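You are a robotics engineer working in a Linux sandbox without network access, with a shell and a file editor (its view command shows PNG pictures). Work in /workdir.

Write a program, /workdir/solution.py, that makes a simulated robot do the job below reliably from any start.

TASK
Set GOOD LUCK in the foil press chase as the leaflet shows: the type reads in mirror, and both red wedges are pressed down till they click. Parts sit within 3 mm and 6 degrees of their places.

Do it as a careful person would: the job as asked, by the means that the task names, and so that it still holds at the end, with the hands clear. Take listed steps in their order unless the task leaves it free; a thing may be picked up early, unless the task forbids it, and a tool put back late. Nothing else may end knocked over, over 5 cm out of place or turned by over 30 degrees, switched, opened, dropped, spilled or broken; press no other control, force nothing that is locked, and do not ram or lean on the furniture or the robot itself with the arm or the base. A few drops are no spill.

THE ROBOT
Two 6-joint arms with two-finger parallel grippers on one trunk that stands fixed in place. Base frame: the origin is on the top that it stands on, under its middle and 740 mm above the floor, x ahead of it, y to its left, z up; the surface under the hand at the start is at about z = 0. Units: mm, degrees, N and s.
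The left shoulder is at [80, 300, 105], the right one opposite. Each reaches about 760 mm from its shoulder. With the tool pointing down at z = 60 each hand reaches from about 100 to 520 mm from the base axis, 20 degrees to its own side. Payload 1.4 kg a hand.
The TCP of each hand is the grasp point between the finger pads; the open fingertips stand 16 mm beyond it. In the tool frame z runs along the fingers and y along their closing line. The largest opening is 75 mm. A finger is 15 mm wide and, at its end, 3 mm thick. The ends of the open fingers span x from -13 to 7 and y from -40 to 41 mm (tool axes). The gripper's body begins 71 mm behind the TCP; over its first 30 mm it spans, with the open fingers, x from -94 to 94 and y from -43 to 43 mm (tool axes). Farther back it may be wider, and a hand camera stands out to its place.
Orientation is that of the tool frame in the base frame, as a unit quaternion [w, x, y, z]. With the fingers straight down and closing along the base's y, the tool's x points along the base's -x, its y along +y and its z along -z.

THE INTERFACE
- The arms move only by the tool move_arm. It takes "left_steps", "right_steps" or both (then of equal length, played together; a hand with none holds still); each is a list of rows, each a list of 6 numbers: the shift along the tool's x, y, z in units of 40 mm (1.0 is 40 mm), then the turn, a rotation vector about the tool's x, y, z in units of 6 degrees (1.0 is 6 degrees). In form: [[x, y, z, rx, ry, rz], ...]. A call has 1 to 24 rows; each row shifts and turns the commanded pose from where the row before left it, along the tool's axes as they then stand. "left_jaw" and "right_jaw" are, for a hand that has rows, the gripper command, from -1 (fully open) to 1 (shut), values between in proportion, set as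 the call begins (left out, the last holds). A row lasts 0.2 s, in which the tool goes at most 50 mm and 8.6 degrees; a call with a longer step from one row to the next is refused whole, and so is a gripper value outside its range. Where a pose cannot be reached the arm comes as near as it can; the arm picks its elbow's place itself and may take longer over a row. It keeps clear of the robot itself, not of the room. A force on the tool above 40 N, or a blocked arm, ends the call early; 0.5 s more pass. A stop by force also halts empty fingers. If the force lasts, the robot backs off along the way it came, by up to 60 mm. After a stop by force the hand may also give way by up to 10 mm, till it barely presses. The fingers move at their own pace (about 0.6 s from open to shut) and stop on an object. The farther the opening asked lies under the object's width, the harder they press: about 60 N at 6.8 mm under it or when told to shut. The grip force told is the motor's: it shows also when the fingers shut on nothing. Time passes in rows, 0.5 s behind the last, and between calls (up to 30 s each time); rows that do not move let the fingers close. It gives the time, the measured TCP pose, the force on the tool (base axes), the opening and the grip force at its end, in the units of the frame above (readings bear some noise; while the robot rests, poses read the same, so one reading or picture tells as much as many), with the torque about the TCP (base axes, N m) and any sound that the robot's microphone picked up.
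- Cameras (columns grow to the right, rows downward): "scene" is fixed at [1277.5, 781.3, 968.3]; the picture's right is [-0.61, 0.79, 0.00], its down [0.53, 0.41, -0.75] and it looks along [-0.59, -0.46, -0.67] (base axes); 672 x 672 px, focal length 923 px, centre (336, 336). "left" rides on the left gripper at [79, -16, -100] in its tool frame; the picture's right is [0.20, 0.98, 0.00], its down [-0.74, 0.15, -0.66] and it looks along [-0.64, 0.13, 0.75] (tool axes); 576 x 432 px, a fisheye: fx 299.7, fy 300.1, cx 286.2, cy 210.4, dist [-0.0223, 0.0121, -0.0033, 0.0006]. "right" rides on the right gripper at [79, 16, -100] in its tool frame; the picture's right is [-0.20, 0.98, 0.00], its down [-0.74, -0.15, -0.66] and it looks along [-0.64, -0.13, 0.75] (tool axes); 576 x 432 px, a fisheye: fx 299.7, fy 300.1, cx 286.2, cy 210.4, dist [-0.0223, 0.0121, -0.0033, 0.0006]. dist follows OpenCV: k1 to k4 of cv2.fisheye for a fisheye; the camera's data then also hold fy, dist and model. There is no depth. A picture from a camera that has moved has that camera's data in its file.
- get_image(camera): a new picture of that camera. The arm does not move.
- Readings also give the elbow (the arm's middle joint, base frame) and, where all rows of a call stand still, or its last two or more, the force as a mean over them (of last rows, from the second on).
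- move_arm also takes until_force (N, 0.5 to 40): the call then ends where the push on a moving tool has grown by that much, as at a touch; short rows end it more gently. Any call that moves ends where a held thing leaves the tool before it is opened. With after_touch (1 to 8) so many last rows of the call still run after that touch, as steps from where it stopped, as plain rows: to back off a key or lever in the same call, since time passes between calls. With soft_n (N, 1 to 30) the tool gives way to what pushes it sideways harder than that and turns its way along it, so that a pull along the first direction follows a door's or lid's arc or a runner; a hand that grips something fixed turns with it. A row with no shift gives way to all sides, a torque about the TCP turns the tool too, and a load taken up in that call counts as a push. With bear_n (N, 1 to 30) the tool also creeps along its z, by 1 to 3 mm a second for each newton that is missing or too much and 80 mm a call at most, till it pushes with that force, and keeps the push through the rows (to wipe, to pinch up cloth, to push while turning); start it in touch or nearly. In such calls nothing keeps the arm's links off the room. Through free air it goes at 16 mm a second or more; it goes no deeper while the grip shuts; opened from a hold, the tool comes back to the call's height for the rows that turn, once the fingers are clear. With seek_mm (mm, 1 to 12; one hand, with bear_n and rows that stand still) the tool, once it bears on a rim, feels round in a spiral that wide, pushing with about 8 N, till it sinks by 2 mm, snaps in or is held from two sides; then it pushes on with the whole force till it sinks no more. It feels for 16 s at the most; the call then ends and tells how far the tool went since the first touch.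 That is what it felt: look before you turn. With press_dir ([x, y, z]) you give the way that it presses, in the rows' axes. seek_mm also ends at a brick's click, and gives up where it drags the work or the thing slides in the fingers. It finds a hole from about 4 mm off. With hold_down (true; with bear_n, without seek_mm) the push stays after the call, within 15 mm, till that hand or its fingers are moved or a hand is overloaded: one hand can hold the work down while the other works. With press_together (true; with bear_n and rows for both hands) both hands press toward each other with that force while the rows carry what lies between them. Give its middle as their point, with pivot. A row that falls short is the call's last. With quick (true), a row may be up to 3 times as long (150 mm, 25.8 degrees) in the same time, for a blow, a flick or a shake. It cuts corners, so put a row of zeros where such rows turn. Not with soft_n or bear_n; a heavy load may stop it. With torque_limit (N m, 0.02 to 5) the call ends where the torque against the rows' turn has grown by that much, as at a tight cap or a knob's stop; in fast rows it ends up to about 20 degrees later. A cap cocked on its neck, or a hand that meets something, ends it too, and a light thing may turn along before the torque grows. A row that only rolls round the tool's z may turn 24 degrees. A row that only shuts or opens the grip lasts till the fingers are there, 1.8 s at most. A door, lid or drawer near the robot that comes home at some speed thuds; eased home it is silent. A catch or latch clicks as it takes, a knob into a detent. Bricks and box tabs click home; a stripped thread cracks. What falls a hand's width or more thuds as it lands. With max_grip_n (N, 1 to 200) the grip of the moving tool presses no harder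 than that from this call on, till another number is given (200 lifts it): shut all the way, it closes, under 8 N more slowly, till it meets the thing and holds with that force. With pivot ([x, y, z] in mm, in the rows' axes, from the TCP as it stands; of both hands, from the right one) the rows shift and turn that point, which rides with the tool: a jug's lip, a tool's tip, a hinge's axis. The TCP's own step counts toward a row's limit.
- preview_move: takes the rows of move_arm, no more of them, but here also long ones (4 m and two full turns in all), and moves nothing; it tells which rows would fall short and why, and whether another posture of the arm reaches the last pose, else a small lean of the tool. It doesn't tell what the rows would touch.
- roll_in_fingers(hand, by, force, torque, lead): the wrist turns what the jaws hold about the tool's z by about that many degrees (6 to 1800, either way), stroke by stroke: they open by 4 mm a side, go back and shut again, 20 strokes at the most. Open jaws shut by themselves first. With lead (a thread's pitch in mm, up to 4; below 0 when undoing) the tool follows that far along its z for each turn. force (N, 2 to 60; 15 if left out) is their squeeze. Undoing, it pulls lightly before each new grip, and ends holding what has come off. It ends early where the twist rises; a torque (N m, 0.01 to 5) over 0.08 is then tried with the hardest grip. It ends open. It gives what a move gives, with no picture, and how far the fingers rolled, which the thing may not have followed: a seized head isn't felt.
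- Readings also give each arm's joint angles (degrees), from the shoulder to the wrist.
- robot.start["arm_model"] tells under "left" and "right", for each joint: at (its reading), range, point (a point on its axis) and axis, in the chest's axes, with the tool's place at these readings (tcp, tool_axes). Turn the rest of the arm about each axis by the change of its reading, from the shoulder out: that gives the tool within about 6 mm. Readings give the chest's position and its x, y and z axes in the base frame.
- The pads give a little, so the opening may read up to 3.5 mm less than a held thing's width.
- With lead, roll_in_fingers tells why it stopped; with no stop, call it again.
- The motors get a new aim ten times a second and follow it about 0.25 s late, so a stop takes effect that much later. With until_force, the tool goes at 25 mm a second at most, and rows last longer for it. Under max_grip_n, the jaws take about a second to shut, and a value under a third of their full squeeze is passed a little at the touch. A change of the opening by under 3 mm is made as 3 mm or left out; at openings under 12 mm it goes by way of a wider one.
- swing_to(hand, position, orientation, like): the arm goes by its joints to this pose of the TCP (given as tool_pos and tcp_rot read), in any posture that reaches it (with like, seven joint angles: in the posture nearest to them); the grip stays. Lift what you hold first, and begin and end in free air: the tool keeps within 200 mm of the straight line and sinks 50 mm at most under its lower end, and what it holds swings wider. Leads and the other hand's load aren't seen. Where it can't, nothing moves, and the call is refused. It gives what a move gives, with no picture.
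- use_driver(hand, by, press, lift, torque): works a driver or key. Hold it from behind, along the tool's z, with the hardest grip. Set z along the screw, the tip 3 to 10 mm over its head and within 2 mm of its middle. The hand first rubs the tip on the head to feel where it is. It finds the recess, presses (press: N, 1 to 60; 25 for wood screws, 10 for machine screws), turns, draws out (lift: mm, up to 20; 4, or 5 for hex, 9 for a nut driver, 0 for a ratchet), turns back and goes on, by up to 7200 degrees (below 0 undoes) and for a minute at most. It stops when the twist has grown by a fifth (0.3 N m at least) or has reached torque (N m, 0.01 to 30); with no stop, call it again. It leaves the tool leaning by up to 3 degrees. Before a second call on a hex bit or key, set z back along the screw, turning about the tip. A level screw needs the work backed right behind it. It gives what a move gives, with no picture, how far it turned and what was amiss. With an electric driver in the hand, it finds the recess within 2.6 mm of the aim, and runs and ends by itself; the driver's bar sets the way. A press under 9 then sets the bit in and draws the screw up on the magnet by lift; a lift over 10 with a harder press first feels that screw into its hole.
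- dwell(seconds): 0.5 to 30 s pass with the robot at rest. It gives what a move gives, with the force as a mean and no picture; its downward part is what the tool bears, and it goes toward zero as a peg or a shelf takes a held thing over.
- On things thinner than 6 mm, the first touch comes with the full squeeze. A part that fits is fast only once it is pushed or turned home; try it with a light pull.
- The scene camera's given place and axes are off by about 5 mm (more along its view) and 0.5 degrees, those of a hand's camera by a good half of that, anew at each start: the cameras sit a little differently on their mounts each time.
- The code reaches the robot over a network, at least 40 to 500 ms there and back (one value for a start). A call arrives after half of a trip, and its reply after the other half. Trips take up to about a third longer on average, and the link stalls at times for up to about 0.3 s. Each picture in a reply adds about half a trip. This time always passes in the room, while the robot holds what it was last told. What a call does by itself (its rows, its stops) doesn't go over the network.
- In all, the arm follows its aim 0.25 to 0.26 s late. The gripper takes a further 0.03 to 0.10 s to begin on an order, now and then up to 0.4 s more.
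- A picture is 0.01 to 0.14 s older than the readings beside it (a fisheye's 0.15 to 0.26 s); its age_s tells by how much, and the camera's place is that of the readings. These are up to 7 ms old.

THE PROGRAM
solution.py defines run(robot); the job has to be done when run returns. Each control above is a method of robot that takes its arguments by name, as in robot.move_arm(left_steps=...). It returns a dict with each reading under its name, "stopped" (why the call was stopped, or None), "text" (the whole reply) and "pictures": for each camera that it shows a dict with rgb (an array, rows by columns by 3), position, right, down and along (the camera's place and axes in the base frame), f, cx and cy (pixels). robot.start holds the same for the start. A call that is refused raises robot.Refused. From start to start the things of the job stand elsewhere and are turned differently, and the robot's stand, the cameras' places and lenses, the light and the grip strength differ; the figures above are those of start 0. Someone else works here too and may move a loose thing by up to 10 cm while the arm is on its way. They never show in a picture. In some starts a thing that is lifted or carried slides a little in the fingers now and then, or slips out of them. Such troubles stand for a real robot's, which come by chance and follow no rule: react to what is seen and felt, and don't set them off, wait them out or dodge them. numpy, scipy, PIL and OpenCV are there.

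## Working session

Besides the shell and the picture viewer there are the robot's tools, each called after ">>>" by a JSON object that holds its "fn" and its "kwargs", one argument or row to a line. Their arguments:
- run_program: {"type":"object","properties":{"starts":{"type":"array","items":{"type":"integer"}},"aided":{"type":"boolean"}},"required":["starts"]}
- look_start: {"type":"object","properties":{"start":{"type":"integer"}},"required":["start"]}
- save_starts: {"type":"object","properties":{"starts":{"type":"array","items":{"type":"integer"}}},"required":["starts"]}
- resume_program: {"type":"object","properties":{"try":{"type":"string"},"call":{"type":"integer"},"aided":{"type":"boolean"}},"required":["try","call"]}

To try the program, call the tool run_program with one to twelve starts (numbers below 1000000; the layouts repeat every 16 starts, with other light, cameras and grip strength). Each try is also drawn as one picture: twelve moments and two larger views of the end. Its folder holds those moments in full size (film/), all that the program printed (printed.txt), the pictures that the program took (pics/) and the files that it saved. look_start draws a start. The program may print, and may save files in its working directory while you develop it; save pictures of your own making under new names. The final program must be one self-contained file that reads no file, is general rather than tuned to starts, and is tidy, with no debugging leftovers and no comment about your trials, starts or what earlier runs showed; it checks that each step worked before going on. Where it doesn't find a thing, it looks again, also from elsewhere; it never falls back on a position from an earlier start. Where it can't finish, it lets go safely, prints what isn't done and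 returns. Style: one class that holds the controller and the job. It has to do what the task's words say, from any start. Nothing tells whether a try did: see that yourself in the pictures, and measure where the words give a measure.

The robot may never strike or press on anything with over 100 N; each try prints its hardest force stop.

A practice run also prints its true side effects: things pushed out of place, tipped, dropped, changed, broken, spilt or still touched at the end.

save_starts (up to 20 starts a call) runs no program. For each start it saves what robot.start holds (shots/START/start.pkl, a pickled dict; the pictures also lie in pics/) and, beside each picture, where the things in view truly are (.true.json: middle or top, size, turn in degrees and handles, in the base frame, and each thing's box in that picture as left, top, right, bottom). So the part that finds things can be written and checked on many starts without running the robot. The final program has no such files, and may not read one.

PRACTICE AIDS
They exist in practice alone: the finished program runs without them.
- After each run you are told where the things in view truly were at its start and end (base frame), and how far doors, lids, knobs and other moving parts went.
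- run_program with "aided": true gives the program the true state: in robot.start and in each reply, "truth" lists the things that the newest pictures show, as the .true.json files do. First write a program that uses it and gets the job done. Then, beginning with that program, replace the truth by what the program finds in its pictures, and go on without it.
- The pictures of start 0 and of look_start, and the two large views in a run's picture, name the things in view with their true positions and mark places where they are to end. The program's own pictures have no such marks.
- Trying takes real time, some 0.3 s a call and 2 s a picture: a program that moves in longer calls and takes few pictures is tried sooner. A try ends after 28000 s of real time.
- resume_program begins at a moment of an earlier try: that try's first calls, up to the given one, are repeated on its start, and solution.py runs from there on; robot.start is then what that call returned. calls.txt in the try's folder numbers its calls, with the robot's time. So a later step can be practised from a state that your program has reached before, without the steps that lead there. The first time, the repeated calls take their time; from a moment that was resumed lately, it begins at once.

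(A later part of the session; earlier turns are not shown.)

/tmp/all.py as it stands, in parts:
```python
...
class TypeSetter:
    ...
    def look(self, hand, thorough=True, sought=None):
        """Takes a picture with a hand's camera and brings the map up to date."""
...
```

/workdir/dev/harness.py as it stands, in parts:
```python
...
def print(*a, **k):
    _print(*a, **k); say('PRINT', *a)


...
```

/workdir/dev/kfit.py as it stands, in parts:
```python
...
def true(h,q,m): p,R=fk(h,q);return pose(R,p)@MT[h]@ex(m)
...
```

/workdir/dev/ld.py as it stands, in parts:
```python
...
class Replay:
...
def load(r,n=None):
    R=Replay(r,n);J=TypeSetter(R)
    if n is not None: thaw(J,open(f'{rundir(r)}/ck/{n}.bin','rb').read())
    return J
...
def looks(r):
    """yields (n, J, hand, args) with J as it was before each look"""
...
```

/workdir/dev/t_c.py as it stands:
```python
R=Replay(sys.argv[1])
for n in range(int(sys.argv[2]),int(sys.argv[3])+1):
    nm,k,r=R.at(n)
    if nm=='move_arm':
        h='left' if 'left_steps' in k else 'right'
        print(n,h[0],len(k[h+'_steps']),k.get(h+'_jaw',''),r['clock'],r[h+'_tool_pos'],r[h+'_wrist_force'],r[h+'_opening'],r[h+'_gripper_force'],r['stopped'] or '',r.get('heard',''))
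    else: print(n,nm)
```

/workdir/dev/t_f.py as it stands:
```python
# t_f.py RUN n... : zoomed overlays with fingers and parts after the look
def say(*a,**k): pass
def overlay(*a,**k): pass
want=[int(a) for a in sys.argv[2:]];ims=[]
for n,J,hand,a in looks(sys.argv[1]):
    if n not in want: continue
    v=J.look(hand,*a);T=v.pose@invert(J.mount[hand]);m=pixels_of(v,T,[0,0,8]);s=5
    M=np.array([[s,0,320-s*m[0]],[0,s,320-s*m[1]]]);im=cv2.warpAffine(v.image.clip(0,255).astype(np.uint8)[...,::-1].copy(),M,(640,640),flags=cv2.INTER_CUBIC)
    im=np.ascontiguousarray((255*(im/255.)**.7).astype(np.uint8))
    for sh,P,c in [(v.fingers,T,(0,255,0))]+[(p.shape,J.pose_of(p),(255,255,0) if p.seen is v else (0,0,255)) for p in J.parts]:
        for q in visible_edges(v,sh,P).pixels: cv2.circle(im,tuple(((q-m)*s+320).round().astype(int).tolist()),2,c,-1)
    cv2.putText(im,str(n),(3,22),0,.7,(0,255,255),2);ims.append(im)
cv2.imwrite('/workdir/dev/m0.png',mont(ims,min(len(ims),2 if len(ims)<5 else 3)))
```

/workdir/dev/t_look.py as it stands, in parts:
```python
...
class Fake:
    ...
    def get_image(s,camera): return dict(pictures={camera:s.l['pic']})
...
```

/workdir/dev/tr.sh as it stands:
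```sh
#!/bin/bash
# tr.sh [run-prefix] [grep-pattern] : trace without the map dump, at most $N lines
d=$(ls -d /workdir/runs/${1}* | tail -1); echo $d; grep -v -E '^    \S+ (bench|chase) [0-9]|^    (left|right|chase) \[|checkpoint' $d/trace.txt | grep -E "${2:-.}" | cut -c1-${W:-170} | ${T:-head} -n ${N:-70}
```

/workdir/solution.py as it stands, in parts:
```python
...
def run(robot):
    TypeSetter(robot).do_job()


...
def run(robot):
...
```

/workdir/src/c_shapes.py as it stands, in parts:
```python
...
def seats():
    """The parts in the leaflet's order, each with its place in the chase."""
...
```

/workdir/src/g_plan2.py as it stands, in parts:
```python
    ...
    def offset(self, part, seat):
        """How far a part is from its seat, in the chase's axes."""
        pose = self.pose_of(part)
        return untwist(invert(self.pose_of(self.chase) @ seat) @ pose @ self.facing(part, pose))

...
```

```bash
cd /workdir && N=70 W=130 dev/py dev/t_c.py 023 486 536;  N=40 W=150 dev/tr.sh 024 'stage|heard|STOP|raised|> lock|SEATED|held|> insert'; dev/py dev/t_f.py 023 478 480 499 503 556 572
```

```text
486 l 7  850.4 [498.3, 137.5, 38.8] [-4.7, 1.0, 2.7] 24.2 52.5  
487 l 3  851.7 [497.9, 136.4, 39.0] [3.0, -0.9, 6.0] 24.2 51.8  
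488 l 5  853.5 [497.6, 136.3, 37.9] [1.3, -0.5, 7.7] 24.2 52.1  
489 l 5  855.3 [497.1, 136.3, 37.2] [-0.8, 0.5, 11.0] 24.2 51.2  
490 l 5  857.0 [496.8, 136.9, 36.2] [0.0, -0.5, 13.9] 24.2 52.1  
491 l 5  858.8 [495.6, 136.4, 35.5] [4.3, -0.8, 17.2] 24.2 52.4  
492 l 5  860.5 [495.5, 137.3, 34.3] [-0.9, 0.0, 19.1] 24.2 51.7  
493 l 5  862.3 [493.7, 137.6, 31.8] [2.6, -0.7, 22.3] 24.2 51.8  
494 l 5  864.2 [493.7, 137.2, 31.0] [0.8, -0.3, 23.8] 24.2 52.6  
495 l 5  865.9 [492.4, 137.2, 26.5] [0.2, 0.5, 24.7] 24.2 51.9  
496 l 21  870.9 [498.4, 136.7, 39.7] [0.1, 0.8, 2.1] 24.2 52.2  
497 l 3  872.3 [498.6, 137.3, 40.5] [0.7, 0.5, -1.0] 24.2 52.0  
498 l 1 0.1466666666666666 873.4 [498.1, 137.6, 39.9] [-0.2, -0.3, 0.4] 32.2 0.1  
499 l 6  875.6 [498.1, 137.7, 77.8] [-6.1, 2.0, -2.5] 32.2 0.0  
500 get_image
501 l 9  879.3 [503.3, 139.5, 75.5] [-1.1, -0.1, 0.4] 32.2 0.0  
502 l 1 1.0 880.4 [502.4, 139.8, 75.8] [-2.9, 1.0, -0.6] 0.0 38.3  
503 get_image
504 l 4  882.6 [500.8, 139.3, 56.7] [2.1, -1.2, 0.3] 0.0 38.2  
505 get_image
506 l 2  884.2 [502.1, 138.9, 52.6] [0.7, -1.1, 0.6] 0.0 38.8  
507 l 2  885.3 [502.1, 138.9, 52.6] [0.0, 0.1, 0.0] 0.0 38.0  
508 l 2  886.5 [502.9, 138.9, 51.1] [0.9, -0.3, 0.3] 0.0 38.4  
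509 l 8  888.9 [500.5, 140.5, 46.5] [3.2, -1.0, 5.0] 0.0 38.8  
510 l 5  890.7 [500.2, 140.6, 45.9] [2.9, -0.8, 7.7] 0.0 38.5  
511 l 4  892.3 [499.9, 140.5, 44.9] [-0.5, 0.0, 9.0] 0.0 38.2  
512 l 4  893.8 [499.8, 140.5, 44.1] [0.7, -0.5, 12.1] 0.0 38.5  
513 l 4  895.4 [499.7, 140.3, 43.5] [-1.4, 0.7, 13.0] 0.0 38.3  
514 l 4  897.0 [499.4, 139.9, 43.1] [0.8, -1.1, 17.1] 0.0 38.2  
515 l 4  898.5 [499.3, 138.8, 41.9] [1.0, -0.5, 20.8] 0.0 38.3  
516 l 4  900.1 [499.0, 139.5, 41.1] [-0.9, -0.2, 21.3] 0.0 38.5  
517 l 4  901.6 [497.6, 139.1, 39.0] [-0.8, -0.5, 24.5] 0.0 38.4  
518 l 4  903.2 [496.9, 139.4, 35.7] [-1.2, 0.9, 25.9] 0.0 38.8  
519 l 18  907.6 [500.0, 139.1, 46.0] [-6.8, 3.0, 1.0] 0.0 38.4  
520 l 7  909.7 [501.3, 138.9, 81.9] [3.6, -1.2, 1.5] 0.0 38.1  
521 l 4  911.4 [501.4, 140.4, 68.7] [-3.8, 0.9, -0.3] 0.0 38.9  
522 get_image
523 l 3  913.2 [500.2, 139.3, 54.6] [0.3, -0.8, -0.8] 0.0 38.6  
524 l 2  914.4 [501.6, 139.0, 56.7] [-0.2, -0.4, -0.8] 0.0 38.1  
525 get_image
526 l 2  916.0 [501.2, 139.4, 50.5] [-0.3, 1.0, -1.4] 0.0 38.0  
527 l 7  918.2 [499.7, 140.5, 46.8] [2.1, -0.5, 3.1] 0.0 38.4  
528 l 4  919.7 [499.5, 142.1, 45.6] [-1.6, 0.7, 4.2] 0.0 38.6  
529 l 4  921.3 [499.3, 142.0, 45.0] [-5.3, 1.5, 3.9] 0.0 38.4  
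530 l 4  922.9 [499.4, 141.5, 44.4] [0.0, -0.9, 11.9] 0.0 38.8  
531 l 4  924.5 [499.0, 141.0, 43.9] [-0.2, -0.7, 13.5] 0.0 38.5  
532 l 4  926.1 [498.8, 141.0, 43.1] [-0.5, -0.1, 14.8] 0.0 38.8  
533 l 4  927.6 [498.6, 140.7, 42.4] [1.7, -0.9, 19.9] 0.0 38.6  
534 l 4  929.3 [497.8, 141.6, 40.2] [3.2, -2.5, 22.5] 0.0 38.2  
535 l 4  930.9 [496.9, 140.5, 39.2] [1.8, -0.6, 24.0] 0.0 38.5  
536 l 4  932.4 [496.4, 140.4, 38.0] [-1.2, 0.9, 25.4] 0.0 38.1  
/workdir/runs/024_start51
    held wedge True [-1.5 -0.  -1.2 -0.   4.1  0. ] 
[405] 713s > insert <wedge> [-51.  22.   6.]h0 [ 323.9 -175.     6. ]h-45
    held wedge True [-1.8 -0.1 -0.4 -0.1 -0.6  0. ] 
    [408] stage wedge at [ 0.2 -2.8 18.  -6.9  0.  -0.1] F [0.5 0.4 0.1] open 24.4
    held wedge True [-1.5  0.1 -0.7 -0.1 -0.2  0. ] 
    [411] stage wedge at [ 0.5 -3.2  9.7 -6.8  0.3 -0.1] F [-0.1  2.   3.5] open 24.4
    [412] stage wedge at [-0.3  1.3  6.8 -6.8  0.4  0.2] F [-0.4 -2.   2.2] open 24.4
    [413] stage wedge at [-0.4  0.   2.6 -4.1  0.3  0.2] F [-1.2 -0.5  2.2] open 24.4
    [414] stage wedge at [ 0.2 -0.5  2.  -0.2 -0.1  0.2] F [-0.7  0.8  5. ] open 24.4
    [415] stage wedge at [-0.2 -0.7  1.7  0.1  0.2  0.2] F [-0.9 -0.4  5.6] open 24.4
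  [421] heard snap
[426] SEATED wedge [ 0.5 -0.1  0.5 -0.1  0.1  0.5]
    held wedge True [-0.2 -0.7  1.1  0.1 11.4 -0.1] 
    held wedge True [-2.  -0.1 -0.4  0.   3.8 -0.1] 
[479] 834s > insert <wedge> [-51. -22.   6.]h0 [ 292.6 -206.4    6. ]h135
    held wedge True [-1.6 -0.1 -1.5 -0.1 -0.4  0.1] 
    [484] stage wedge at [-0.4  4.6 16.3  7.2 -0.1  0.4] F [-0.7  1.   0.8] open 24.4
    held wedge True [-1.8 -0.3 -1.2 -0.  -0.4 -0. ] 
    [487] stage wedge at [-0.9 -0.1  5.7  6.   0.8 -0.2] F [-0.4  0.2  1. ] open 24.4
    [488] stage wedge at [-1.1 -2.9  5.4  6.2  0.6  0.2] F [0.9 3.2 2. ] open 24.4
    [489] stage wedge at [-1.9 -0.9  2.3  3.4  1.2 -0.2] F [-0.5 -1.3  1.5] open 24.4
    [490] stage wedge at [-1.2 -0.   1.5  0.3  0.7 -0.1] F [-1.  -0.9  3.8] open 24.4
    [491] stage wedge at [-1.8 -0.1  1.2  0.   0.8 -0.1] F [-1.1 -1.6  7.4] open 24.4
[507] 879s > lock <wedge> 0
  [522] heard snap
[524] SEATED wedge [ 0.5 -0.4  1.3 -1.3 -0.3  0.6]
```

View /workdir/dev/m0.png

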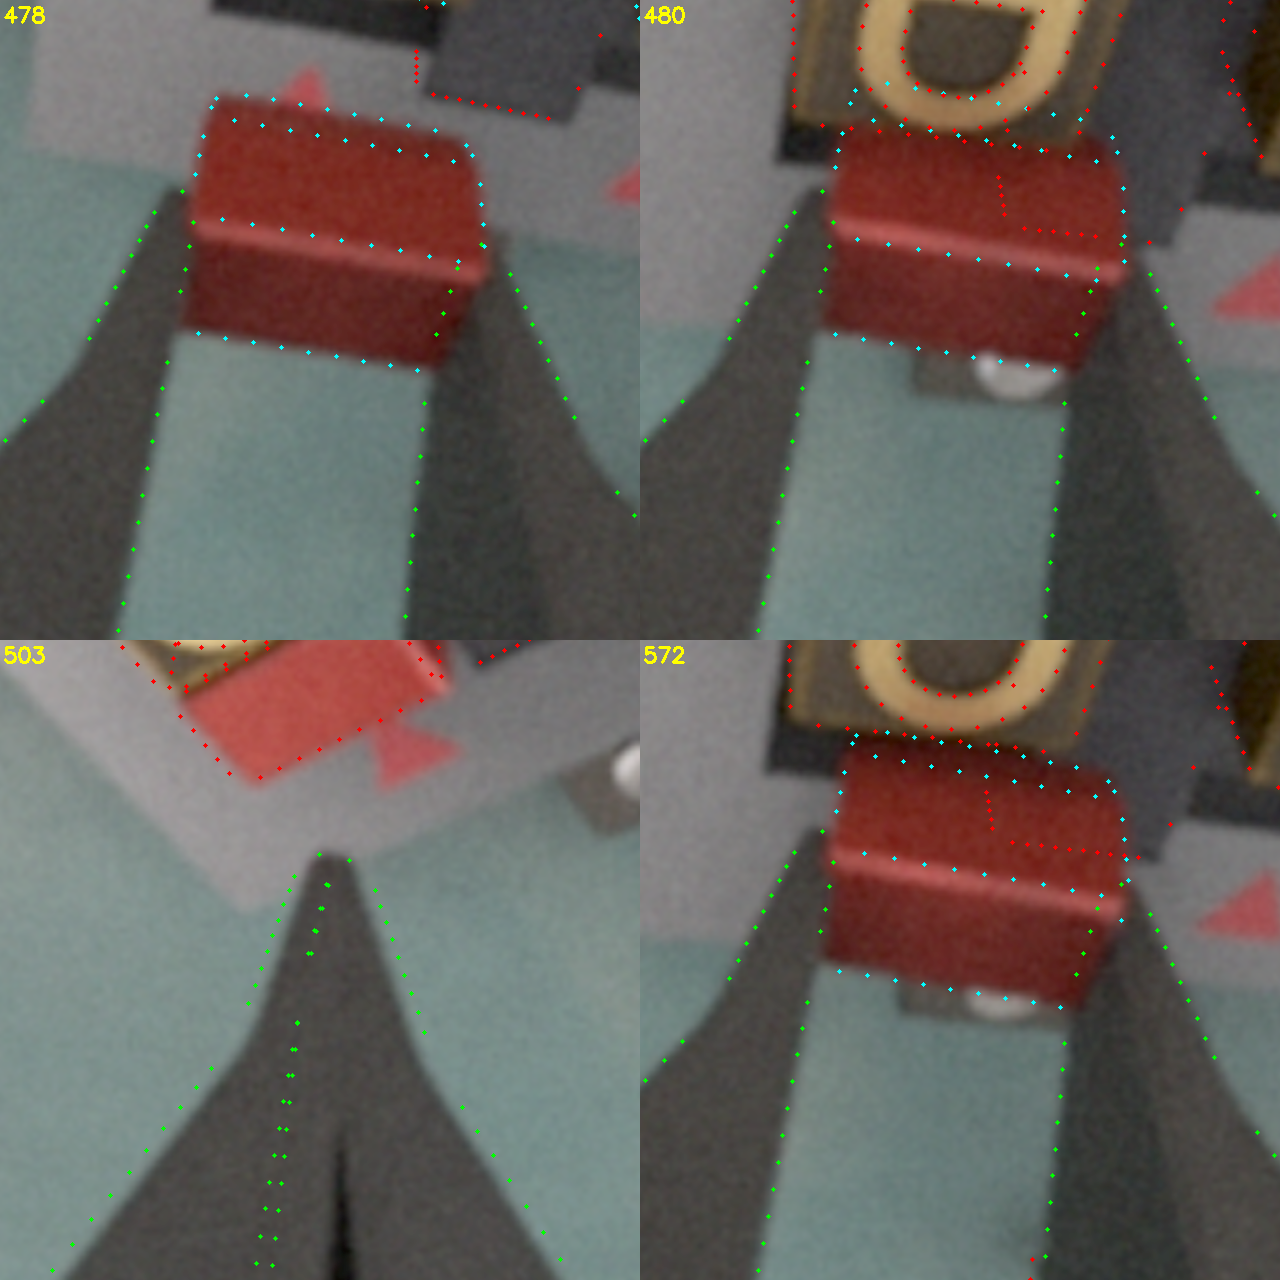

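```bash
cd /workdir && N=70 W=130 dev/py dev/t_c.py 023 579 587;N=70 W=130 dev/py dev/t_c.py 023 665 672; echo; N=70 W=130 dev/py dev/t_c.py 024 415 422;  N=70 W=130 dev/py dev/t_c.py 024 491 523; cat > /tmp/a.py <<'E'
for d in sorted(glob.glob('/workdir/runs/0[12]*_*')):
    if not os.path.exists(d+'/log.pkl'): continue
    log=pickle.load(open(d+'/log.pkl','rb'));out=[]
    for i,(n,k,r) in enumerate(log):
        if isinstance(r,dict) and 'snap' in str(r.get('heard','')):
            h='left' if 'left_steps' in k else 'right'
            out.append((log[i-1][2].get(h+'_wrist_force',[0]*3)[2],r[h+'_wrist_force'][2]))
    print(d[-11:],out)
E
dev/py /tmp/a.py
```

```text
579 l 6  1006.0 [501.7, 136.7, 37.7] [2.0, -0.1, 5.4] 24.2 51.6  
580 l 2  1007.1 [501.5, 136.3, 37.4] [0.8, 1.2, 6.8] 24.2 52.2  
581 l 4  1008.8 [501.4, 136.5, 37.2] [0.9, 0.5, 8.4] 24.2 52.2  
582 l 4  1010.3 [501.4, 136.6, 36.2] [1.5, -1.1, 12.8] 24.2 52.0  
583 l 4  1011.9 [501.1, 136.6, 35.3] [0.7, -0.2, 14.8] 24.2 52.1  
584 l 4  1013.5 [501.1, 136.0, 34.5] [1.6, 1.0, 17.8] 24.2 51.7  
585 l 4  1015.0 [501.5, 136.2, 32.9] [-1.2, 0.2, 19.1] 24.2 51.9  snap
586 l 13  1018.4 [501.9, 136.0, 36.9] [-1.7, 0.7, 0.4] 24.2 52.8  
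587 l 2  1019.5 [502.0, 135.8, 37.3] [1.2, 0.2, 0.5] 24.2 52.0  
665 l 6  1151.8 [501.6, 183.0, 36.6] [1.1, -0.7, 4.6] 24.4 52.3  
666 l 3  1153.1 [501.3, 182.7, 36.4] [1.1, -0.2, 4.7] 24.4 52.0  
667 l 4  1154.8 [501.6, 183.4, 35.7] [-1.6, -0.1, 7.2] 24.4 52.5  
668 l 4  1156.3 [501.1, 183.0, 34.9] [-1.1, -0.3, 10.6] 24.4 52.0  
669 l 4  1157.8 [501.0, 182.8, 34.3] [-0.8, 1.0, 12.0] 24.4 51.9  
670 l 4  1159.4 [500.8, 182.9, 33.6] [1.7, -0.3, 15.4] 24.4 52.3  
671 l 4  1160.9 [500.9, 182.9, 32.0] [0.2, -0.2, 18.1] 24.4 51.8  snap
672 l 13  1164.3 [501.9, 182.9, 36.3] [0.8, -0.4, 0.9] 24.4 51.4  

415 r 4  731.0 [320.0, -168.3, 34.6] [-0.9, 0.4, 5.6] 24.4 54.5  
416 r 2  732.2 [319.5, -168.2, 34.6] [-2.5, -1.0, 5.8] 24.4 54.2  
417 r 3  733.6 [319.2, -168.2, 34.4] [-0.6, 0.3, 10.0] 24.4 54.1  
418 r 3  735.0 [319.2, -168.2, 33.9] [-0.2, 0.2, 12.9] 24.4 53.7  
419 r 3  736.4 [318.2, -167.5, 33.5] [-0.1, 1.1, 14.2] 24.4 54.2  
420 r 3  737.7 [317.9, -167.6, 33.2] [0.2, 0.4, 18.0] 24.4 53.7  
421 r 3  739.0 [317.5, -168.2, 31.8] [-1.3, 0.9, 19.4] 24.4 54.0  snap
422 r 9  741.6 [320.3, -168.0, 33.7] [-0.8, 1.1, 1.8] 24.4 53.9  
491 r 4  856.7 [289.3, -199.6, 31.6] [-1.9, -0.4, 7.4] 24.4 54.8  
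492 r 2  857.8 [289.2, -199.7, 31.6] [-0.9, 0.1, 5.8] 24.4 54.1  
493 r 3  859.1 [289.0, -199.6, 31.1] [-1.5, 0.7, 9.4] 24.4 54.1  
494 r 3  860.5 [288.7, -199.4, 30.8] [-1.5, -0.1, 12.9] 24.4 54.3  
495 r 3  861.9 [288.3, -200.1, 30.6] [-1.6, 0.2, 14.2] 24.4 54.0  
496 r 3  863.2 [288.1, -200.0, 30.4] [0.3, 0.6, 18.0] 24.4 54.6  
497 r 3  864.6 [287.7, -199.7, 30.3] [0.9, -0.5, 20.4] 24.4 54.0  
498 r 3  866.0 [285.7, -200.5, 27.9] [0.8, 0.6, 21.9] 24.4 53.7  
499 r 3  867.3 [284.9, -201.5, 26.3] [-1.4, 2.2, 23.3] 24.4 53.5  
500 r 3  868.6 [284.4, -201.5, 26.0] [-0.9, -0.2, 26.5] 24.4 54.3  
501 r 3  870.0 [284.1, -201.6, 25.9] [0.2, 1.7, 27.4] 24.4 54.4  
502 r 3  871.4 [283.9, -201.3, 25.6] [-1.1, -0.2, 30.9] 24.4 53.9  
503 r 14  874.9 [289.6, -199.9, 31.9] [-0.4, 0.6, 1.5] 24.4 53.6  
504 r 2  876.1 [290.1, -199.9, 32.0] [-2.4, 0.1, 1.0] 24.4 54.0  
505 r 1 0.1466666666666666 877.3 [290.3, -200.2, 32.2] [-0.8, 0.4, -0.3] 32.3 0.2  
506 r 6  879.3 [290.7, -200.2, 68.8] [-0.3, -1.3, -2.3] 32.3 0.1  
507 get_image
508 preview_move
509 r 15  884.5 [292.3, -200.3, 67.7] [-1.0, -0.6, -1.0] 32.3 0.1  
510 r 1 1.0 885.6 [292.4, -200.4, 67.7] [-0.9, 0.4, -0.7] 0.0 38.0  
511 get_image
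512 r 3  887.5 [291.3, -201.2, 53.2] [0.5, -0.1, 0.7] 0.0 38.5  
513 r 2  888.6 [291.0, -200.4, 52.4] [0.1, -0.1, 0.9] 0.0 38.6  
514 get_image
515 r 2  890.2 [289.2, -200.3, 46.0] [0.2, -0.8, 0.5] 0.0 38.2  
516 r 5  892.0 [289.6, -199.6, 43.3] [-1.4, -0.8, 4.3] 0.0 38.1  
517 r 2  893.2 [289.7, -199.5, 43.2] [0.4, 0.1, 6.6] 0.0 37.9  
518 r 3  894.5 [289.8, -199.8, 42.9] [-1.2, -0.3, 9.0] 0.0 37.8  
519 r 3  896.0 [289.7, -199.7, 42.7] [0.2, 0.5, 11.8] 0.0 38.0  
520 r 2  897.1 [289.5, -199.5, 42.4] [0.6, 0.5, 15.2] 0.0 37.7  
521 r 2  898.3 [289.3, -199.0, 42.2] [0.6, 0.5, 17.4] 0.0 38.1  
522 r 2  899.4 [289.0, -198.8, 40.9] [-1.0, -0.8, 18.5] 0.0 38.3  snap
523 r 6  901.4 [289.4, -199.6, 42.6] [0.6, 0.6, 2.1] 0.0 38.2  
010_start12 []
011_start12 []
012_start12 []
013_start12 []
014_start12 []
015_start12 []
016_start12 []
017_start12 [(16.1, 17.7), (9.3, 17.1)]
018_start16 []
018_start18 []
018_start20 []
018_start31 []
019_start33 [(16.2, 19.4), (12.7, 17.0)]
019_start34 [(9.8, 13.1)]
019_start35 []
019_start37 []
019_start38 [(10.9, 16.3)]
019_start45 []
020_start48 [(14.9, 17.1), (11.7, 14.2)]
020_start50 [(14.2, 16.3), (13.9, 15.9)]
020_start51 [(16.4, 21.1)]
020_start53 [(15.8, 20.5), (12.5, 17.9)]
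020_start54 [(28.1, 32.0), (12.3, 20.9)]
020_start61 [(13.7, 16.9)]
023_start61 [(17.8, 19.1), (15.4, 18.1)]
024_start51 [(18.0, 19.4), (17.4, 18.5)]
```

```bash
cd /workdir && N=70 W=150 dev/tr.sh 023 '^ *\[5[3-7][0-9]\]' | head -24; N=70 W=130 dev/py dev/t_c.py 023 553 570; cat > /tmp/a.py <<'E'
for n,J,hand,a in looks('023'):
    if 495<n<600:
        w=[p for p in J.parts if p.name=='wedge' and p.where=='chase']
        if w:
            import io,contextlib
            with contextlib.redirect_stdout(io.StringIO()): v=J.look(hand,True)
            print(n,[(p.name,(p.local[:3,3]).round(1).tolist(),p.seen is v) for p in J.parts if p.where=='chase' and p.local[1,3]>5], J.offset(w[0],seats()[11][1]).round(1))
E
W=330 dev/py /tmp/a.py
```

```text
/workdir/runs/023_start61
[538] 939s > lock <wedge> 2
  [540] look left [503.5 151.   65.8]h135 C -    0.1s
  [544] look left [504.8 150.4  52.5]h135 C -    0.1s
[558] 972s > recover
[558] 972s > survey fn [452.34 169.97  16.  ] 90 8
[558] < survey <wedge> <wedge> cpu 0.0
[558] 972s > plan <wedge> [-51.  22.   6.]h0 0
[558] < plan <left lean 10 seats True n 1 skew 0 goal [503. 148.]> cpu 0.5
[558] 972s > plan <wedge> [-51.  22.   6.]h0 0
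[558] < plan <left lean 85 seats False n 3 skew 0 goal [458. 265.]> cpu 2.0
[558] 972s > grip <wedge> <left lean 10 seats True n 1 skew 0 goal [503. 148.]>
  [561] look left [503.2 145.7  75.4]h179 C - O* O* wedge* D* K* C* U*   0.6s
  [563] look left [502.1 147.1  34.2]h179 C -    0.1s
  [566] look left [503.6 148.7  37. ]h179 C -    0.1s
[567] < grip True cpu 1.0
[568] 987s > insert <wedge> [-51.  22.   6.]h0 [503.3 147.9   6. ]h-0
  [570] look left [505.4 151.2  73.6]h-180 C - O* O* wedge^ D* K* C* U*   0.6s
[570] 989s > enter <wedge> [-51.  22.   6.]h0 0
    [571] stage wedge at [-0.9 -5.6 16.4 -6.9 -0.2  0.3] F [-0.4  1.1  1.4] open 24.2
  [572] look left [505.  150.8  52.3]h180 C - wedge^   0.1s
    [575] stage wedge at [ 1.3 -3.5  8.1 -7.2 -0.1 -0.2] F [-1.4  1.3  3.3] open 24.2
    [576] stage wedge at [ 0.8  2.5  2.8 -7.  -0.5 -0.5] F [ 2.1 -3.  -0.2] open 24.2
    [577] stage wedge at [ 1.3  1.4  1.4 -4.5 -0.5 -0.1] F [ 1.  -0.5  0.7] open 24.2
553 l 4  960.0 [498.8, 139.0, 40.8] [0.9, -0.2, 20.9] 0.0 38.6  
554 l 4  961.5 [497.7, 139.3, 39.2] [1.3, -1.0, 24.5] 0.0 38.3  
555 l 4  963.0 [497.5, 139.5, 38.4] [1.3, -0.8, 27.3] 0.0 38.3  
556 l 4  964.6 [496.1, 139.8, 33.5] [-0.1, -0.1, 27.9] 0.0 38.6  
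557 l 19  969.2 [499.7, 139.7, 46.6] [1.2, 0.7, 3.8] 0.0 38.0  
558 l 8  971.6 [500.3, 141.6, 87.7] [-9.0, 2.8, -3.3] 0.0 38.2  
559 l 9  976.8 [501.7, 136.1, 78.1] [2.4, -1.6, 0.5] 0.0 38.2  
560 l 1 -0.040000000000000036 978.0 [501.6, 135.8, 78.0] [-0.2, 0.1, -0.3] 39.1 0.1  
561 get_image
562 l 6  980.9 [500.7, 137.4, 37.0] [1.9, -1.1, 0.7] 39.1 0.0  
563 get_image
564 l 2  982.6 [501.9, 138.3, 38.1] [1.7, -0.8, 0.3] 39.1 0.1  
565 l 2  983.8 [502.1, 139.1, 39.3] [-0.7, -0.6, 0.3] 39.1 0.1  
566 get_image
567 l 1 1.0 985.5 [502.5, 138.9, 39.4] [0.5, -0.3, 1.0] 24.2 52.2  
568 l 6  987.4 [501.7, 139.1, 79.8] [-8.2, 3.6, -3.2] 24.2 52.1  
569 l 3  988.9 [503.4, 140.4, 76.1] [-2.1, 1.4, -1.8] 24.2 51.6  
570 get_image
500 [('G', [34.9, 22.7, 6.8], False), ('O', [12.0, 21.1, 6.6], True), ('O', [-10.5, 21.3, 6.5], True), ('wedge', [-50.3, 22.1, 7.8], True), ('D', [-32.3, 21.5, 6.7], True), ('spacer', [51.7, 21.2, 5.9], False)] [ 0.7  0.1  1.8  1.2 -0.3 -1.1]
503 [('G', [34.9, 22.7, 6.8], False), ('O', [12.4, 21.3, 6.2], False), ('O', [-10.6, 21.5, 6.3], False), ('wedge', [-50.3, 22.1, 7.8], False), ('D', [-32.7, 21.3, 6.2], False), ('spacer', [51.7, 21.2, 5.9], False)] [ 0.7  0.1  1.8  1.2 -0.3 -1.1]
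505 [('G', [35.8, 21.3, 6.7], True), ('O', [12.4, 21.2, 6.6], True), ('O', [-10.9, 20.9, 6.8], True), ('wedge', [-51.1, 22.4, 6.8], True), ('D', [-32.3, 21.5, 6.3], True), ('spacer', [51.7, 21.2, 5.9], False)] [-0.1  0.4  0.8  1.9 -0.1 -0.1]
522 [('G', [34.9, 22.7, 6.8], False), ('O', [12.4, 21.3, 6.2], False), ('O', [-10.6, 21.5, 6.3], False), ('wedge', [-50.3, 22.1, 7.8], False), ('D', [-32.7, 21.3, 6.2], False), ('spacer', [51.7, 21.2, 5.9], False)] [ 0.7  0.1  1.8  1.2 -0.3 -1.1]
525 [('G', [36.0, 21.5, 6.5], True), ('O', [12.2, 20.9, 7.2], True), ('O', [-10.8, 21.3, 6.7], True), ('wedge', [-50.2, 21.9, 8.1], True), ('D', [-32.2, 21.7, 6.2], True), ('spacer', [51.7, 21.2, 5.9], False)] [ 0.8 -0.1  2.1  0.8 -0.4 -0. ]
540 [('G', [35.9, 21.7, 6.6], True), ('O', [12.7, 21.6, 6.9], True), ('O', [-10.9, 21.7, 6.7], True), ('wedge', [-50.9, 22.7, 7.0], True), ('D', [-31.7, 21.5, 6.6], True), ('spacer', [51.7, 21.2, 5.9], False)] [ 0.1  0.7  1.   1.7 -0.4 -0.5]
544 [('G', [35.7, 21.5, 6.4], True), ('O', [12.5, 21.5, 6.4], True), ('O', [-10.8, 21.5, 6.5], True), ('wedge', [-50.2, 22.0, 7.6], True), ('D', [-32.2, 21.5, 6.2], True), ('spacer', [51.7, 21.2, 5.9], False)] [ 0.8  0.   1.6  0.9 -1.2 -0.5]
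561 [('G', [34.9, 22.7, 6.8], False), ('O', [12.0, 21.2, 6.7], True), ('O', [-10.6, 21.8, 6.8], True), ('wedge', [-50.4, 22.6, 8.4], True), ('D', [-31.6, 22.1, 7.6], True), ('spacer', [51.7, 21.2, 5.9], False)] [ 0.6  0.6  2.4  1.5 -0.  -1.1]
563 [('G', [34.9, 22.7, 6.8], False), ('O', [12.5, 21.5, 6.8], True), ('O', [-10.4, 22.1, 6.7], True), ('wedge', [-51.7, 22.4, 6.6], True), ('D', [-31.9, 21.8, 6.9], True), ('spacer', [51.7, 21.2, 5.9], False)] [-0.7  0.4  0.6  0.6 -1.1 -0.8]
566 [('G', [34.9, 22.7, 6.8], False), ('O', [12.6, 21.6, 6.8], True), ('O', [-9.6, 21.9, 7.3], True), ('wedge', [-51.7, 22.3, 6.4], True), ('D', [-32.1, 21.8, 6.8], True), ('spacer', [51.7, 21.2, 5.9], False)] [-0.7  0.3  0.4  0.9 -1.1 -1. ]
590 [('G', [34.9, 22.7, 6.8], False), ('O', [11.7, 21.1, 7.0], True), ('O', [-10.6, 21.5, 7.0], True), ('wedge', [-50.2, 22.0, 7.0], True), ('D', [-31.5, 21.7, 7.3], True), ('spacer', [51.7, 21.2, 5.9], False)] [ 0.8  0.   1.  -0.1  0.1  0.4]
595 [('G', [34.9, 22.7, 6.8], False), ('O', [12.4, 21.6, 6.2], False), ('O', [-10.3, 21.8, 6.3], False), ('wedge', [-50.2, 22.2, 7.1], False), ('D', [-32.5, 21.3, 6.1], False), ('spacer', [51.7, 21.2, 5.9], False)] [0.8 0.2 1.1 0.3 0.2 0.1]
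597 [('G', [34.9, 22.7, 6.8], False), ('O', [12.4, 21.6, 6.2], False), ('O', [-10.3, 21.8, 6.3], False), ('wedge', [-50.2, 22.2, 7.1], False), ('D', [-32.5, 21.3, 6.1], False), ('spacer', [51.7, 21.2, 5.9], False)] [0.8 0.2 1.1 0.3 0.2 0.1]
```

```bash
cd /workdir && cat > /tmp/a.py <<'E'
R=Replay('023')
rows=R.at(555)[1]['left_steps']
open('/workdir/solution.py','w').write(f'''def run(robot):
    rows={rows}
    def show(tag,r): print(tag,r['clock'],r['left_joint angles'],r['left_tool_pos'],r['left_wrist_force'],r.get('heard'),r.get('stopped'))
    show('start',robot.start)
    n=0
    for i in range(8):
        r=robot.move_arm(left_steps=rows);show(i,r);n+=1
        if r.get('heard') or r['stopped']: break
    robot.get_image(camera='left')
    back=[[-x for x in row] for row in rows[::-1]]
    for i in range(0 if r['stopped'] else n+9): r=robot.move_arm(left_steps=back)
    show('back',r)
''')
print(rows)
E
dev/py /tmp/a.py; tail -3 runs/023_start61/calls.txt | cut -c1-200;  grep -E '^ *(55[3-7]|486|425)\b' runs/023_start61/calls.txt | cut -c1-160
```

```text
[[0.04352874355655487, -0.016676576674484522, 0.07335215293610356, 0.04619340288204509, 0.0836371521841668, -0.009224297876301345], [0.04290019656157895, -0.016278890450934114, 0.07381035785184817, 0.
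674 1167.0 s move_arm
675 1168.9 s move_arm
676 1169.2 s get_image
425 735.2 s get_image
486 850.4 s move_arm
553 960.0 s move_arm
554 961.5 s move_arm
555 963.0 s move_arm
556 964.6 s move_arm
557 969.2 s move_arm
```

>>> {"fn": "resume_program", "kwargs": {
  "try": "023_start61",
  "call": 555
}}

```text
start 61: the program ran to its end; ended at 971 s after 6 calls; force stops 1, the hardest at 42 N; side effects: type wedge is still touched; picture: runs/025_start61/film.png
truly, at the start (base frame, mm): line spacing bar middle [589.0, 315.0, 5.0], turned -9.0 degrees; end spacer middle [309.0, 220.0, 10.0], turned 20.0 degrees; letter g type block middle [514.0, 72.0, 12.0], turned 160.0 degrees; letter o type block middle [449.0, 331.0, 12.0], turned -107.0 degrees; letter o type block middle [471.0, 287.0, 12.0], turned 73.0 degrees; letter d type block middle [230.0, 323.0, 12.0], turned 87.0 degrees; end spacer middle [307.0, 115.0, 10.0], turned 172.0 degrees; letter l type block middle [659.0, 187.0, 12.0], turned 104.0 degrees; letter u type block middle [65.0, 123.0, 12.0], turned -174.0 degrees; letter c type block middle [753.0, 182.0, 12.0], turned 179.0 degrees; letter k type block middle [711.0, 153.0, 12.0], turned 99.0 degrees; locking wedge middle [113.0, 43.0, 7.0], turned 131.0 degrees; locking wedge middle [137.0, 183.0, 7.0], turned -154.0 degrees; leaflet middle [440.0, -133.0, 133.0], turned 171.0 degrees; letter t type block middle [230.0, 140.0, 12.0], turned 176.0 degrees; letter e type block middle [610.0, 200.0, 12.0], turned 180.0 degrees
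truly, at the end (base frame, mm): line spacing bar middle [450.0, 165.0, 11.0], turned 0.0 degrees; end spacer middle [398.0, 187.0, 16.0], turned 0.0 degrees; letter g type block middle [415.0, 143.0, 18.0], turned -180.0 degrees; letter o type block middle [460.0, 143.0, 18.0], turned -180.0 degrees; letter o type block middle [437.0, 143.0, 18.0], turned 0.0 degrees; letter d type block middle [482.0, 143.0, 18.0], turned -180.0 degrees; end spacer middle [397.0, 143.0, 16.0], turned -180.0 degrees; letter l type block middle [413.0, 187.0, 18.0], turned -180.0 degrees; letter u type block middle [435.0, 187.0, 18.0], turned -180.0 degrees; letter c type block middle [457.0, 187.0, 18.0], turned -180.0 degrees; letter k type block middle [481.0, 187.0, 18.0], turned -180.0 degrees; locking wedge middle [501.0, 143.0, 18.0], turned 179.0 degrees; locking wedge middle [137.0, 183.0, 7.0], turned -154.0 degrees; letter e type block middle [609.0, 202.0, 12.0], turned 176.0 degrees; letter t type block middle [230.0, 140.0, 12.0], turned 176.0 degrees; leaflet middle [440.0, -133.0, 133.0], turned 171.0 degrees
start 963.0 [21.0, 45.8, 0.0, 59.4, 64.4, 85.9, -25.5] [497.5, 139.6, 38.3] [0.2, -0.6, 27.1] None None
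0 964.6 [21.0, 46.7, 0.0, 58.9, 65.0, 85.8, -25.5] [496.3, 139.9, 33.5] [0.1, -0.5, 27.0] None None
1 966.2 [20.9, 46.8, 0.0, 58.9, 65.0, 85.7, -25.5] [496.2, 140.0, 32.9] [1.7, -1.5, 29.9] None None
2 967.8 [20.9, 46.5, 0.0, 59.6, 64.4, 85.6, -25.5] [495.9, 139.9, 31.9] [-0.8, -0.8, 33.1] None None
3 969.3 [21.0, 46.7, 0.0, 59.4, 64.5, 85.6, -25.5] [495.5, 139.3, 31.2] [0.7, 0.2, 36.4] None None
4 970.8 [21.2, 44.8, 0.0, 59.3, 63.9, 86.3, -25.5] [501.0, 138.0, 46.7] [-1.3, 1.0, 3.9] None stopped in row 4 (left hand): the force on the tool passed its limit at 42 N (the readings are from after the stop); the commanded pose is now the measured one
back 970.8 [21.2, 44.8, 0.0, 59.3, 63.9, 86.3, -25.5] [501.0, 138.0, 46.7] [-1.3, 1.0, 3.9] None stopped in row 4 (left hand): the force on the tool passed its limit at 42 N (the readings are from after the stop); the commanded pose is now the measured one
```

```bash
cd /workdir && cat > solution.py <<'E'
import numpy as np
from scipy.spatial.transform import Rotation
def run(robot):
    def show(tag,r): print(tag,r['clock'],r['left_tool_pos'],r['left_wrist_force'],r.get('heard'),r.get('stopped'))
    w,x,y,z=robot.start['left_tcp_rot'];R=Rotation.from_quat([x,y,z,w]).as_matrix()
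    def go(v,rot=0):
        r=robot.move_arm(left_steps=[list(R.T@np.array(v,float)/40/4)+[0,0,rot/24]]*4);show((v,rot),r);return r.get('heard') or r['stopped']
    for v in ([0,8,0],[0,8,0],[0,-16,0],[0,-8,0],[0,-8,0],[0,16,0],[8,0,0],[8,0,0],[-16,0,0],[-8,0,0],[-8,0,0],[16,0,0]):
        if go(v): return
    for rot in (10,-20,10):
        if go([0,0,0],rot): return
E
```

```text
(no output)
```

>>> {"fn": "resume_program", "kwargs": {
  "try": "023_start61",
  "call": 555
}}

```text
start 61: the program ran to its end; ended at 987 s after 15 calls; force stops 0; side effects: type wedge is still touched; picture: runs/026_start61/film.png
truly, at the start (base frame, mm): line spacing bar middle [589.0, 315.0, 5.0], turned -9.0 degrees; end spacer middle [309.0, 220.0, 10.0], turned 20.0 degrees; letter g type block middle [514.0, 72.0, 12.0], turned 160.0 degrees; letter o type block middle [449.0, 331.0, 12.0], turned -107.0 degrees; letter o type block middle [471.0, 287.0, 12.0], turned 73.0 degrees; letter d type block middle [230.0, 323.0, 12.0], turned 87.0 degrees; end spacer middle [307.0, 115.0, 10.0], turned 172.0 degrees; letter l type block middle [659.0, 187.0, 12.0], turned 104.0 degrees; letter u type block middle [65.0, 123.0, 12.0], turned -174.0 degrees; letter c type block middle [753.0, 182.0, 12.0], turned 179.0 degrees; letter k type block middle [711.0, 153.0, 12.0], turned 99.0 degrees; locking wedge middle [113.0, 43.0, 7.0], turned 131.0 degrees; locking wedge middle [137.0, 183.0, 7.0], turned -154.0 degrees; leaflet middle [440.0, -133.0, 133.0], turned 171.0 degrees; letter t type block middle [230.0, 140.0, 12.0], turned 176.0 degrees; letter e type block middle [610.0, 200.0, 12.0], turned 180.0 degrees
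truly, at the end (base frame, mm): line spacing bar middle [450.0, 165.0, 11.0], turned 0.0 degrees; end spacer middle [398.0, 187.0, 16.0], turned 0.0 degrees; letter g type block middle [415.0, 143.0, 18.0], turned -180.0 degrees; letter o type block middle [460.0, 143.0, 18.0], turned -180.0 degrees; letter o type block middle [437.0, 143.0, 18.0], turned 0.0 degrees; letter d type block middle [482.0, 143.0, 18.0], turned 180.0 degrees; end spacer middle [397.0, 143.0, 16.0], turned -180.0 degrees; letter l type block middle [413.0, 187.0, 18.0], turned -180.0 degrees; letter u type block middle [435.0, 187.0, 18.0], turned -180.0 degrees; letter c type block middle [457.0, 187.0, 18.0], turned -180.0 degrees; letter k type block middle [481.0, 187.0, 18.0], turned -180.0 degrees; locking wedge middle [500.0, 143.0, 17.0], turned 180.0 degrees; locking wedge middle [137.0, 183.0, 7.0], turned -154.0 degrees; letter e type block middle [609.0, 202.0, 12.0], turned 176.0 degrees; letter t type block middle [230.0, 140.0, 12.0], turned 176.0 degrees; leaflet middle [440.0, -133.0, 133.0], turned 171.0 degrees
([0, 8, 0], 0) 964.6 [497.4, 141.6, 38.5] [1.7, -2.7, 26.3] None None
([0, 8, 0], 0) 966.2 [497.6, 142.9, 38.7] [0.7, -3.2, 26.7] None None
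([0, -16, 0], 0) 967.8 [496.9, 139.1, 38.1] [-1.2, -0.5, 26.7] None None
([0, -8, 0], 0) 969.3 [496.9, 137.1, 38.1] [-0.6, 1.3, 26.3] None None
([0, -8, 0], 0) 970.8 [496.8, 135.2, 38.0] [0.3, 1.4, 27.0] None None
([0, 16, 0], 0) 972.4 [497.4, 139.3, 38.2] [2.3, -1.3, 27.1] None None
([8, 0, 0], 0) 974.0 [498.5, 139.8, 38.0] [-2.6, -1.2, 26.9] None None
([8, 0, 0], 0) 975.5 [499.5, 140.3, 37.1] [-2.7, -1.0, 26.3] None None
([-16, 0, 0], 0) 977.1 [497.4, 140.0, 38.4] [1.8, -0.7, 26.7] None None
([-8, 0, 0], 0) 978.6 [495.2, 138.4, 38.5] [1.4, -0.4, 27.4] None None
([-8, 0, 0], 0) 980.2 [494.3, 138.3, 39.1] [1.9, -0.2, 25.9] None None
([16, 0, 0], 0) 981.7 [497.2, 140.1, 38.3] [-2.2, -0.4, 25.8] None None
([0, 0, 0], 10) 983.3 [496.8, 139.0, 38.5] [-1.1, -0.5, 26.5] None None
([0, 0, 0], -20) 984.9 [497.0, 141.4, 38.1] [-0.7, 0.3, 25.7] None None
([0, 0, 0], 10) 986.5 [495.6, 138.8, 37.7] [-1.7, 0.3, 26.2] None None
```

```bash
cd /workdir && python -c "
import json;print([t for t in json.load(open('shots/13/pics/000_scene.true.json'))['things'] if 'wedge' in t['name']][:1])"; cat > /tmp/a.py <<'E'
R=Replay('023')
rows=R.at(555)[1]['left_steps']
open('/workdir/solution.py','w').write(f'''def run(robot):
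    rows={rows}
    def show(tag,r):
        t=robot.get_image(camera='left')['truth']
        print(tag,r['left_tool_pos'],r['left_wrist_force'],r.get('heard'),[{{k:v for k,v in a.items() if k not in ('name','box')}} for a in t if 'wedge' in a['name']][:1])
    show('start',robot.start)
    back=[[-x for x in row] for row in rows[::-1]]
    for i in range(4): show(i,robot.move_arm(left_steps=back*3))
    print([(a['name'],a['centre'],a['yaw']) for a in robot.get_image(camera='left')['truth']])
''')
E
dev/py /tmp/a.py
```

```text
[{'name': 'locking wedge', 'centre': [113.0, 43.0, 7.0], 'size': [14.0, 25.0, 21.0], 'yaw': 131.0, 'tilt': 90, 'foot_top_z': [0.0, 14.0], 'box': [254, 176, 270, 192]}]
```

>>> {"fn": "resume_program", "kwargs": {
  "try": "023_start61",
  "call": 555,
  "aided": true
}}

```text
start 61: the program ran to its end; ended at 978 s after 10 calls; force stops 0; side effects: none; picture: runs/027_start61/film.png
truly, at the start (base frame, mm): line spacing bar middle [589.0, 315.0, 5.0], turned -9.0 degrees; end spacer middle [309.0, 220.0, 10.0], turned 20.0 degrees; letter g type block middle [514.0, 72.0, 12.0], turned 160.0 degrees; letter o type block middle [449.0, 331.0, 12.0], turned -107.0 degrees; letter o type block middle [471.0, 287.0, 12.0], turned 73.0 degrees; letter d type block middle [230.0, 323.0, 12.0], turned 87.0 degrees; end spacer middle [307.0, 115.0, 10.0], turned 172.0 degrees; letter l type block middle [659.0, 187.0, 12.0], turned 104.0 degrees; letter u type block middle [65.0, 123.0, 12.0], turned -174.0 degrees; letter c type block middle [753.0, 182.0, 12.0], turned 179.0 degrees; letter k type block middle [711.0, 153.0, 12.0], turned 99.0 degrees; locking wedge middle [113.0, 43.0, 7.0], turned 131.0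 degrees; locking wedge middle [137.0, 183.0, 7.0], turned -154.0 degrees; leaflet middle [440.0, -133.0, 133.0], turned 171.0 degrees; letter t type block middle [230.0, 140.0, 12.0], turned 176.0 degrees; letter e type block middle [610.0, 200.0, 12.0], turned 180.0 degrees
truly, at the end (base frame, mm): line spacing bar middle [450.0, 165.0, 11.0], turned 0.0 degrees; end spacer middle [398.0, 187.0, 16.0], turned 0.0 degrees; letter g type block middle [415.0, 143.0, 18.0], turned -180.0 degrees; letter o type block middle [460.0, 143.0, 18.0], turned -180.0 degrees; letter o type block middle [437.0, 143.0, 18.0], turned 0.0 degrees; letter d type block middle [482.0, 143.0, 18.0], turned -180.0 degrees; end spacer middle [398.0, 143.0, 16.0], turned -180.0 degrees; letter l type block middle [413.0, 187.0, 18.0], turned -180.0 degrees; letter u type block middle [435.0, 187.0, 18.0], turned -180.0 degrees; letter c type block middle [457.0, 187.0, 18.0], turned -180.0 degrees; letter k type block middle [481.0, 187.0, 18.0], turned -180.0 degrees; locking wedge middle [501.0, 143.0, 18.0], turned -180.0 degrees; locking wedge middle [137.0, 183.0, 7.0], turned -154.0 degrees; letter e type block middle [609.0, 202.0, 12.0], turned 176.0 degrees; letter t type block middle [230.0, 140.0, 12.0], turned 176.0 degrees; leaflet middle [440.0, -133.0, 133.0], turned 171.0 degrees
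start [497.5, 139.6, 38.3] [0.2, -0.6, 27.1] None [{'centre': [501.0, 143.0, 17.0], 'size': [14.0, 25.0, 21.0], 'yaw': -180.0, 'tilt': 7, 'foot_top_z': [6.0, 29.0]}]
0 [499.3, 139.7, 41.8] [-1.8, 0.8, 18.0] None [{'centre': [501.0, 143.0, 17.0], 'size': [14.0, 25.0, 21.0], 'yaw': -180.0, 'tilt': 7, 'foot_top_z': [6.0, 29.0]}]
1 [499.6, 140.1, 44.3] [-0.2, 0.2, 11.2] None [{'centre': [501.0, 143.0, 18.0], 'size': [14.0, 25.0, 21.0], 'yaw': -180.0, 'tilt': 7, 'foot_top_z': [6.0, 30.0]}]
2 [499.9, 140.1, 46.8] [3.7, -1.0, 3.9] None [{'centre': [501.0, 144.0, 18.0], 'size': [14.0, 25.0, 21.0], 'yaw': -179.0, 'tilt': 8, 'foot_top_z': [6.0, 31.0]}]
3 [503.8, 138.8, 62.6] [-0.3, 0.4, -1.3] None [{'centre': [501.0, 143.0, 18.0], 'size': [14.0, 25.0, 21.0], 'yaw': -180.0, 'tilt': 0, 'foot_top_z': [7.0, 28.0]}]
[('line spacing bar', [450.0, 165.0, 11.0], 0.0), ('end spacer', [398.0, 187.0, 16.0], 0.0), ('letter g type block', [415.0, 143.0, 18.0], -180.0), ('letter o type block', [460.0, 143.0, 18.0], -180.0), ('letter o type block', [437.0, 143.0, 18.0], 0.0), ('letter d type block', [482.0, 143.0, 18.0], -180.0), ('end spacer', [398.0, 143.0, 16.0], -180.0), ('letter l type block', [413.0, 187.0, 18.0], -180.0), ('letter u type block', [435.0, 187.0, 18.0], -180.0), ('letter c type block', [457.0, 187.0, 18.0], -180.0), ('letter k type block', [481.0, 187.0, 18.0], -180.0), ('locking wedge', [501.0, 143.0, 18.0], -180.0), ('locking wedge', [137.0, 183.0, 7.0], -154.0), ('letter e type block', [609.0, 202.0, 12.0], 176.0), ('letter t type block', [230.0, 140.0, 12.0], 176.0), ('leaflet', [440.0, -133.0, 133.0], 171.0)]
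```

```bash
cd /workdir && cat > solution.py <<'E'
def run(robot):
    t=robot.get_image(camera='right')['truth']
    print([(a['name'],a['centre'],a['yaw'],a.get('tilt'),a.get('foot_top_z')) for a in t if 'wedge' in a['name'] or ' k ' in a['name']])
    robot.get_image(camera='scene')
    print(robot.start['right_tool_pos'],robot.start['right_tcp_rot'],robot.start['right_joint angles'])
E
N=30 dev/tr.sh 024 '^ *\[(47[0-9]|48[0-9]|50[0-9])\]'; dev/py dev/t_f.py 024 481 485 507 511
```

```text
/workdir/runs/024_start51
  [471] look right [ 406.6 -148.    32.3]h136 C - wedge   0.1s
  [474] look right [ 405.5 -148.2   28.6]h135 C - wedge   0.1s
  [476] look right [ 404.5 -147.6   27.3]h135 - - wedge   0.1s
[478] < grip True cpu 1.7
[479] 834s > insert <wedge> [-51. -22.   6.]h0 [ 292.6 -206.4    6. ]h135
  [483] look right [ 290.  -203.    69.5]h-45 C - O* U* C* G* K* wedge* wedge^ O* D*   0.7s
[483] 841s > enter <wedge> [-51. -22.   6.]h0 0
    [484] stage wedge at [-0.4  4.6 16.3  7.2 -0.1  0.4] F [-0.7  1.   0.8] open 24.4
  [485] look right [ 293.8 -203.7   46.9]h-45 C - wedge^   0.1s
    [487] stage wedge at [-0.9 -0.1  5.7  6.   0.8 -0.2] F [-0.4  0.2  1. ] open 24.4
    [488] stage wedge at [-1.1 -2.9  5.4  6.2  0.6  0.2] F [0.9 3.2 2. ] open 24.4
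    [489] stage wedge at [-1.9 -0.9  2.3  3.4  1.2 -0.2] F [-0.5 -1.3  1.5] open 24.4
[503] < enter True cpu 0.3
  [507] look right [ 293.6 -206.3   69.1]h-45 C - O* U* C* G* K* wedge* wedge* O* D*   0.8s
[507] 879s > survey fn [ 292.88 -206.94   17.49] 40 4
[507] < survey <rec> cpu 0.0
[507] 879s > lock <wedge> 0
```

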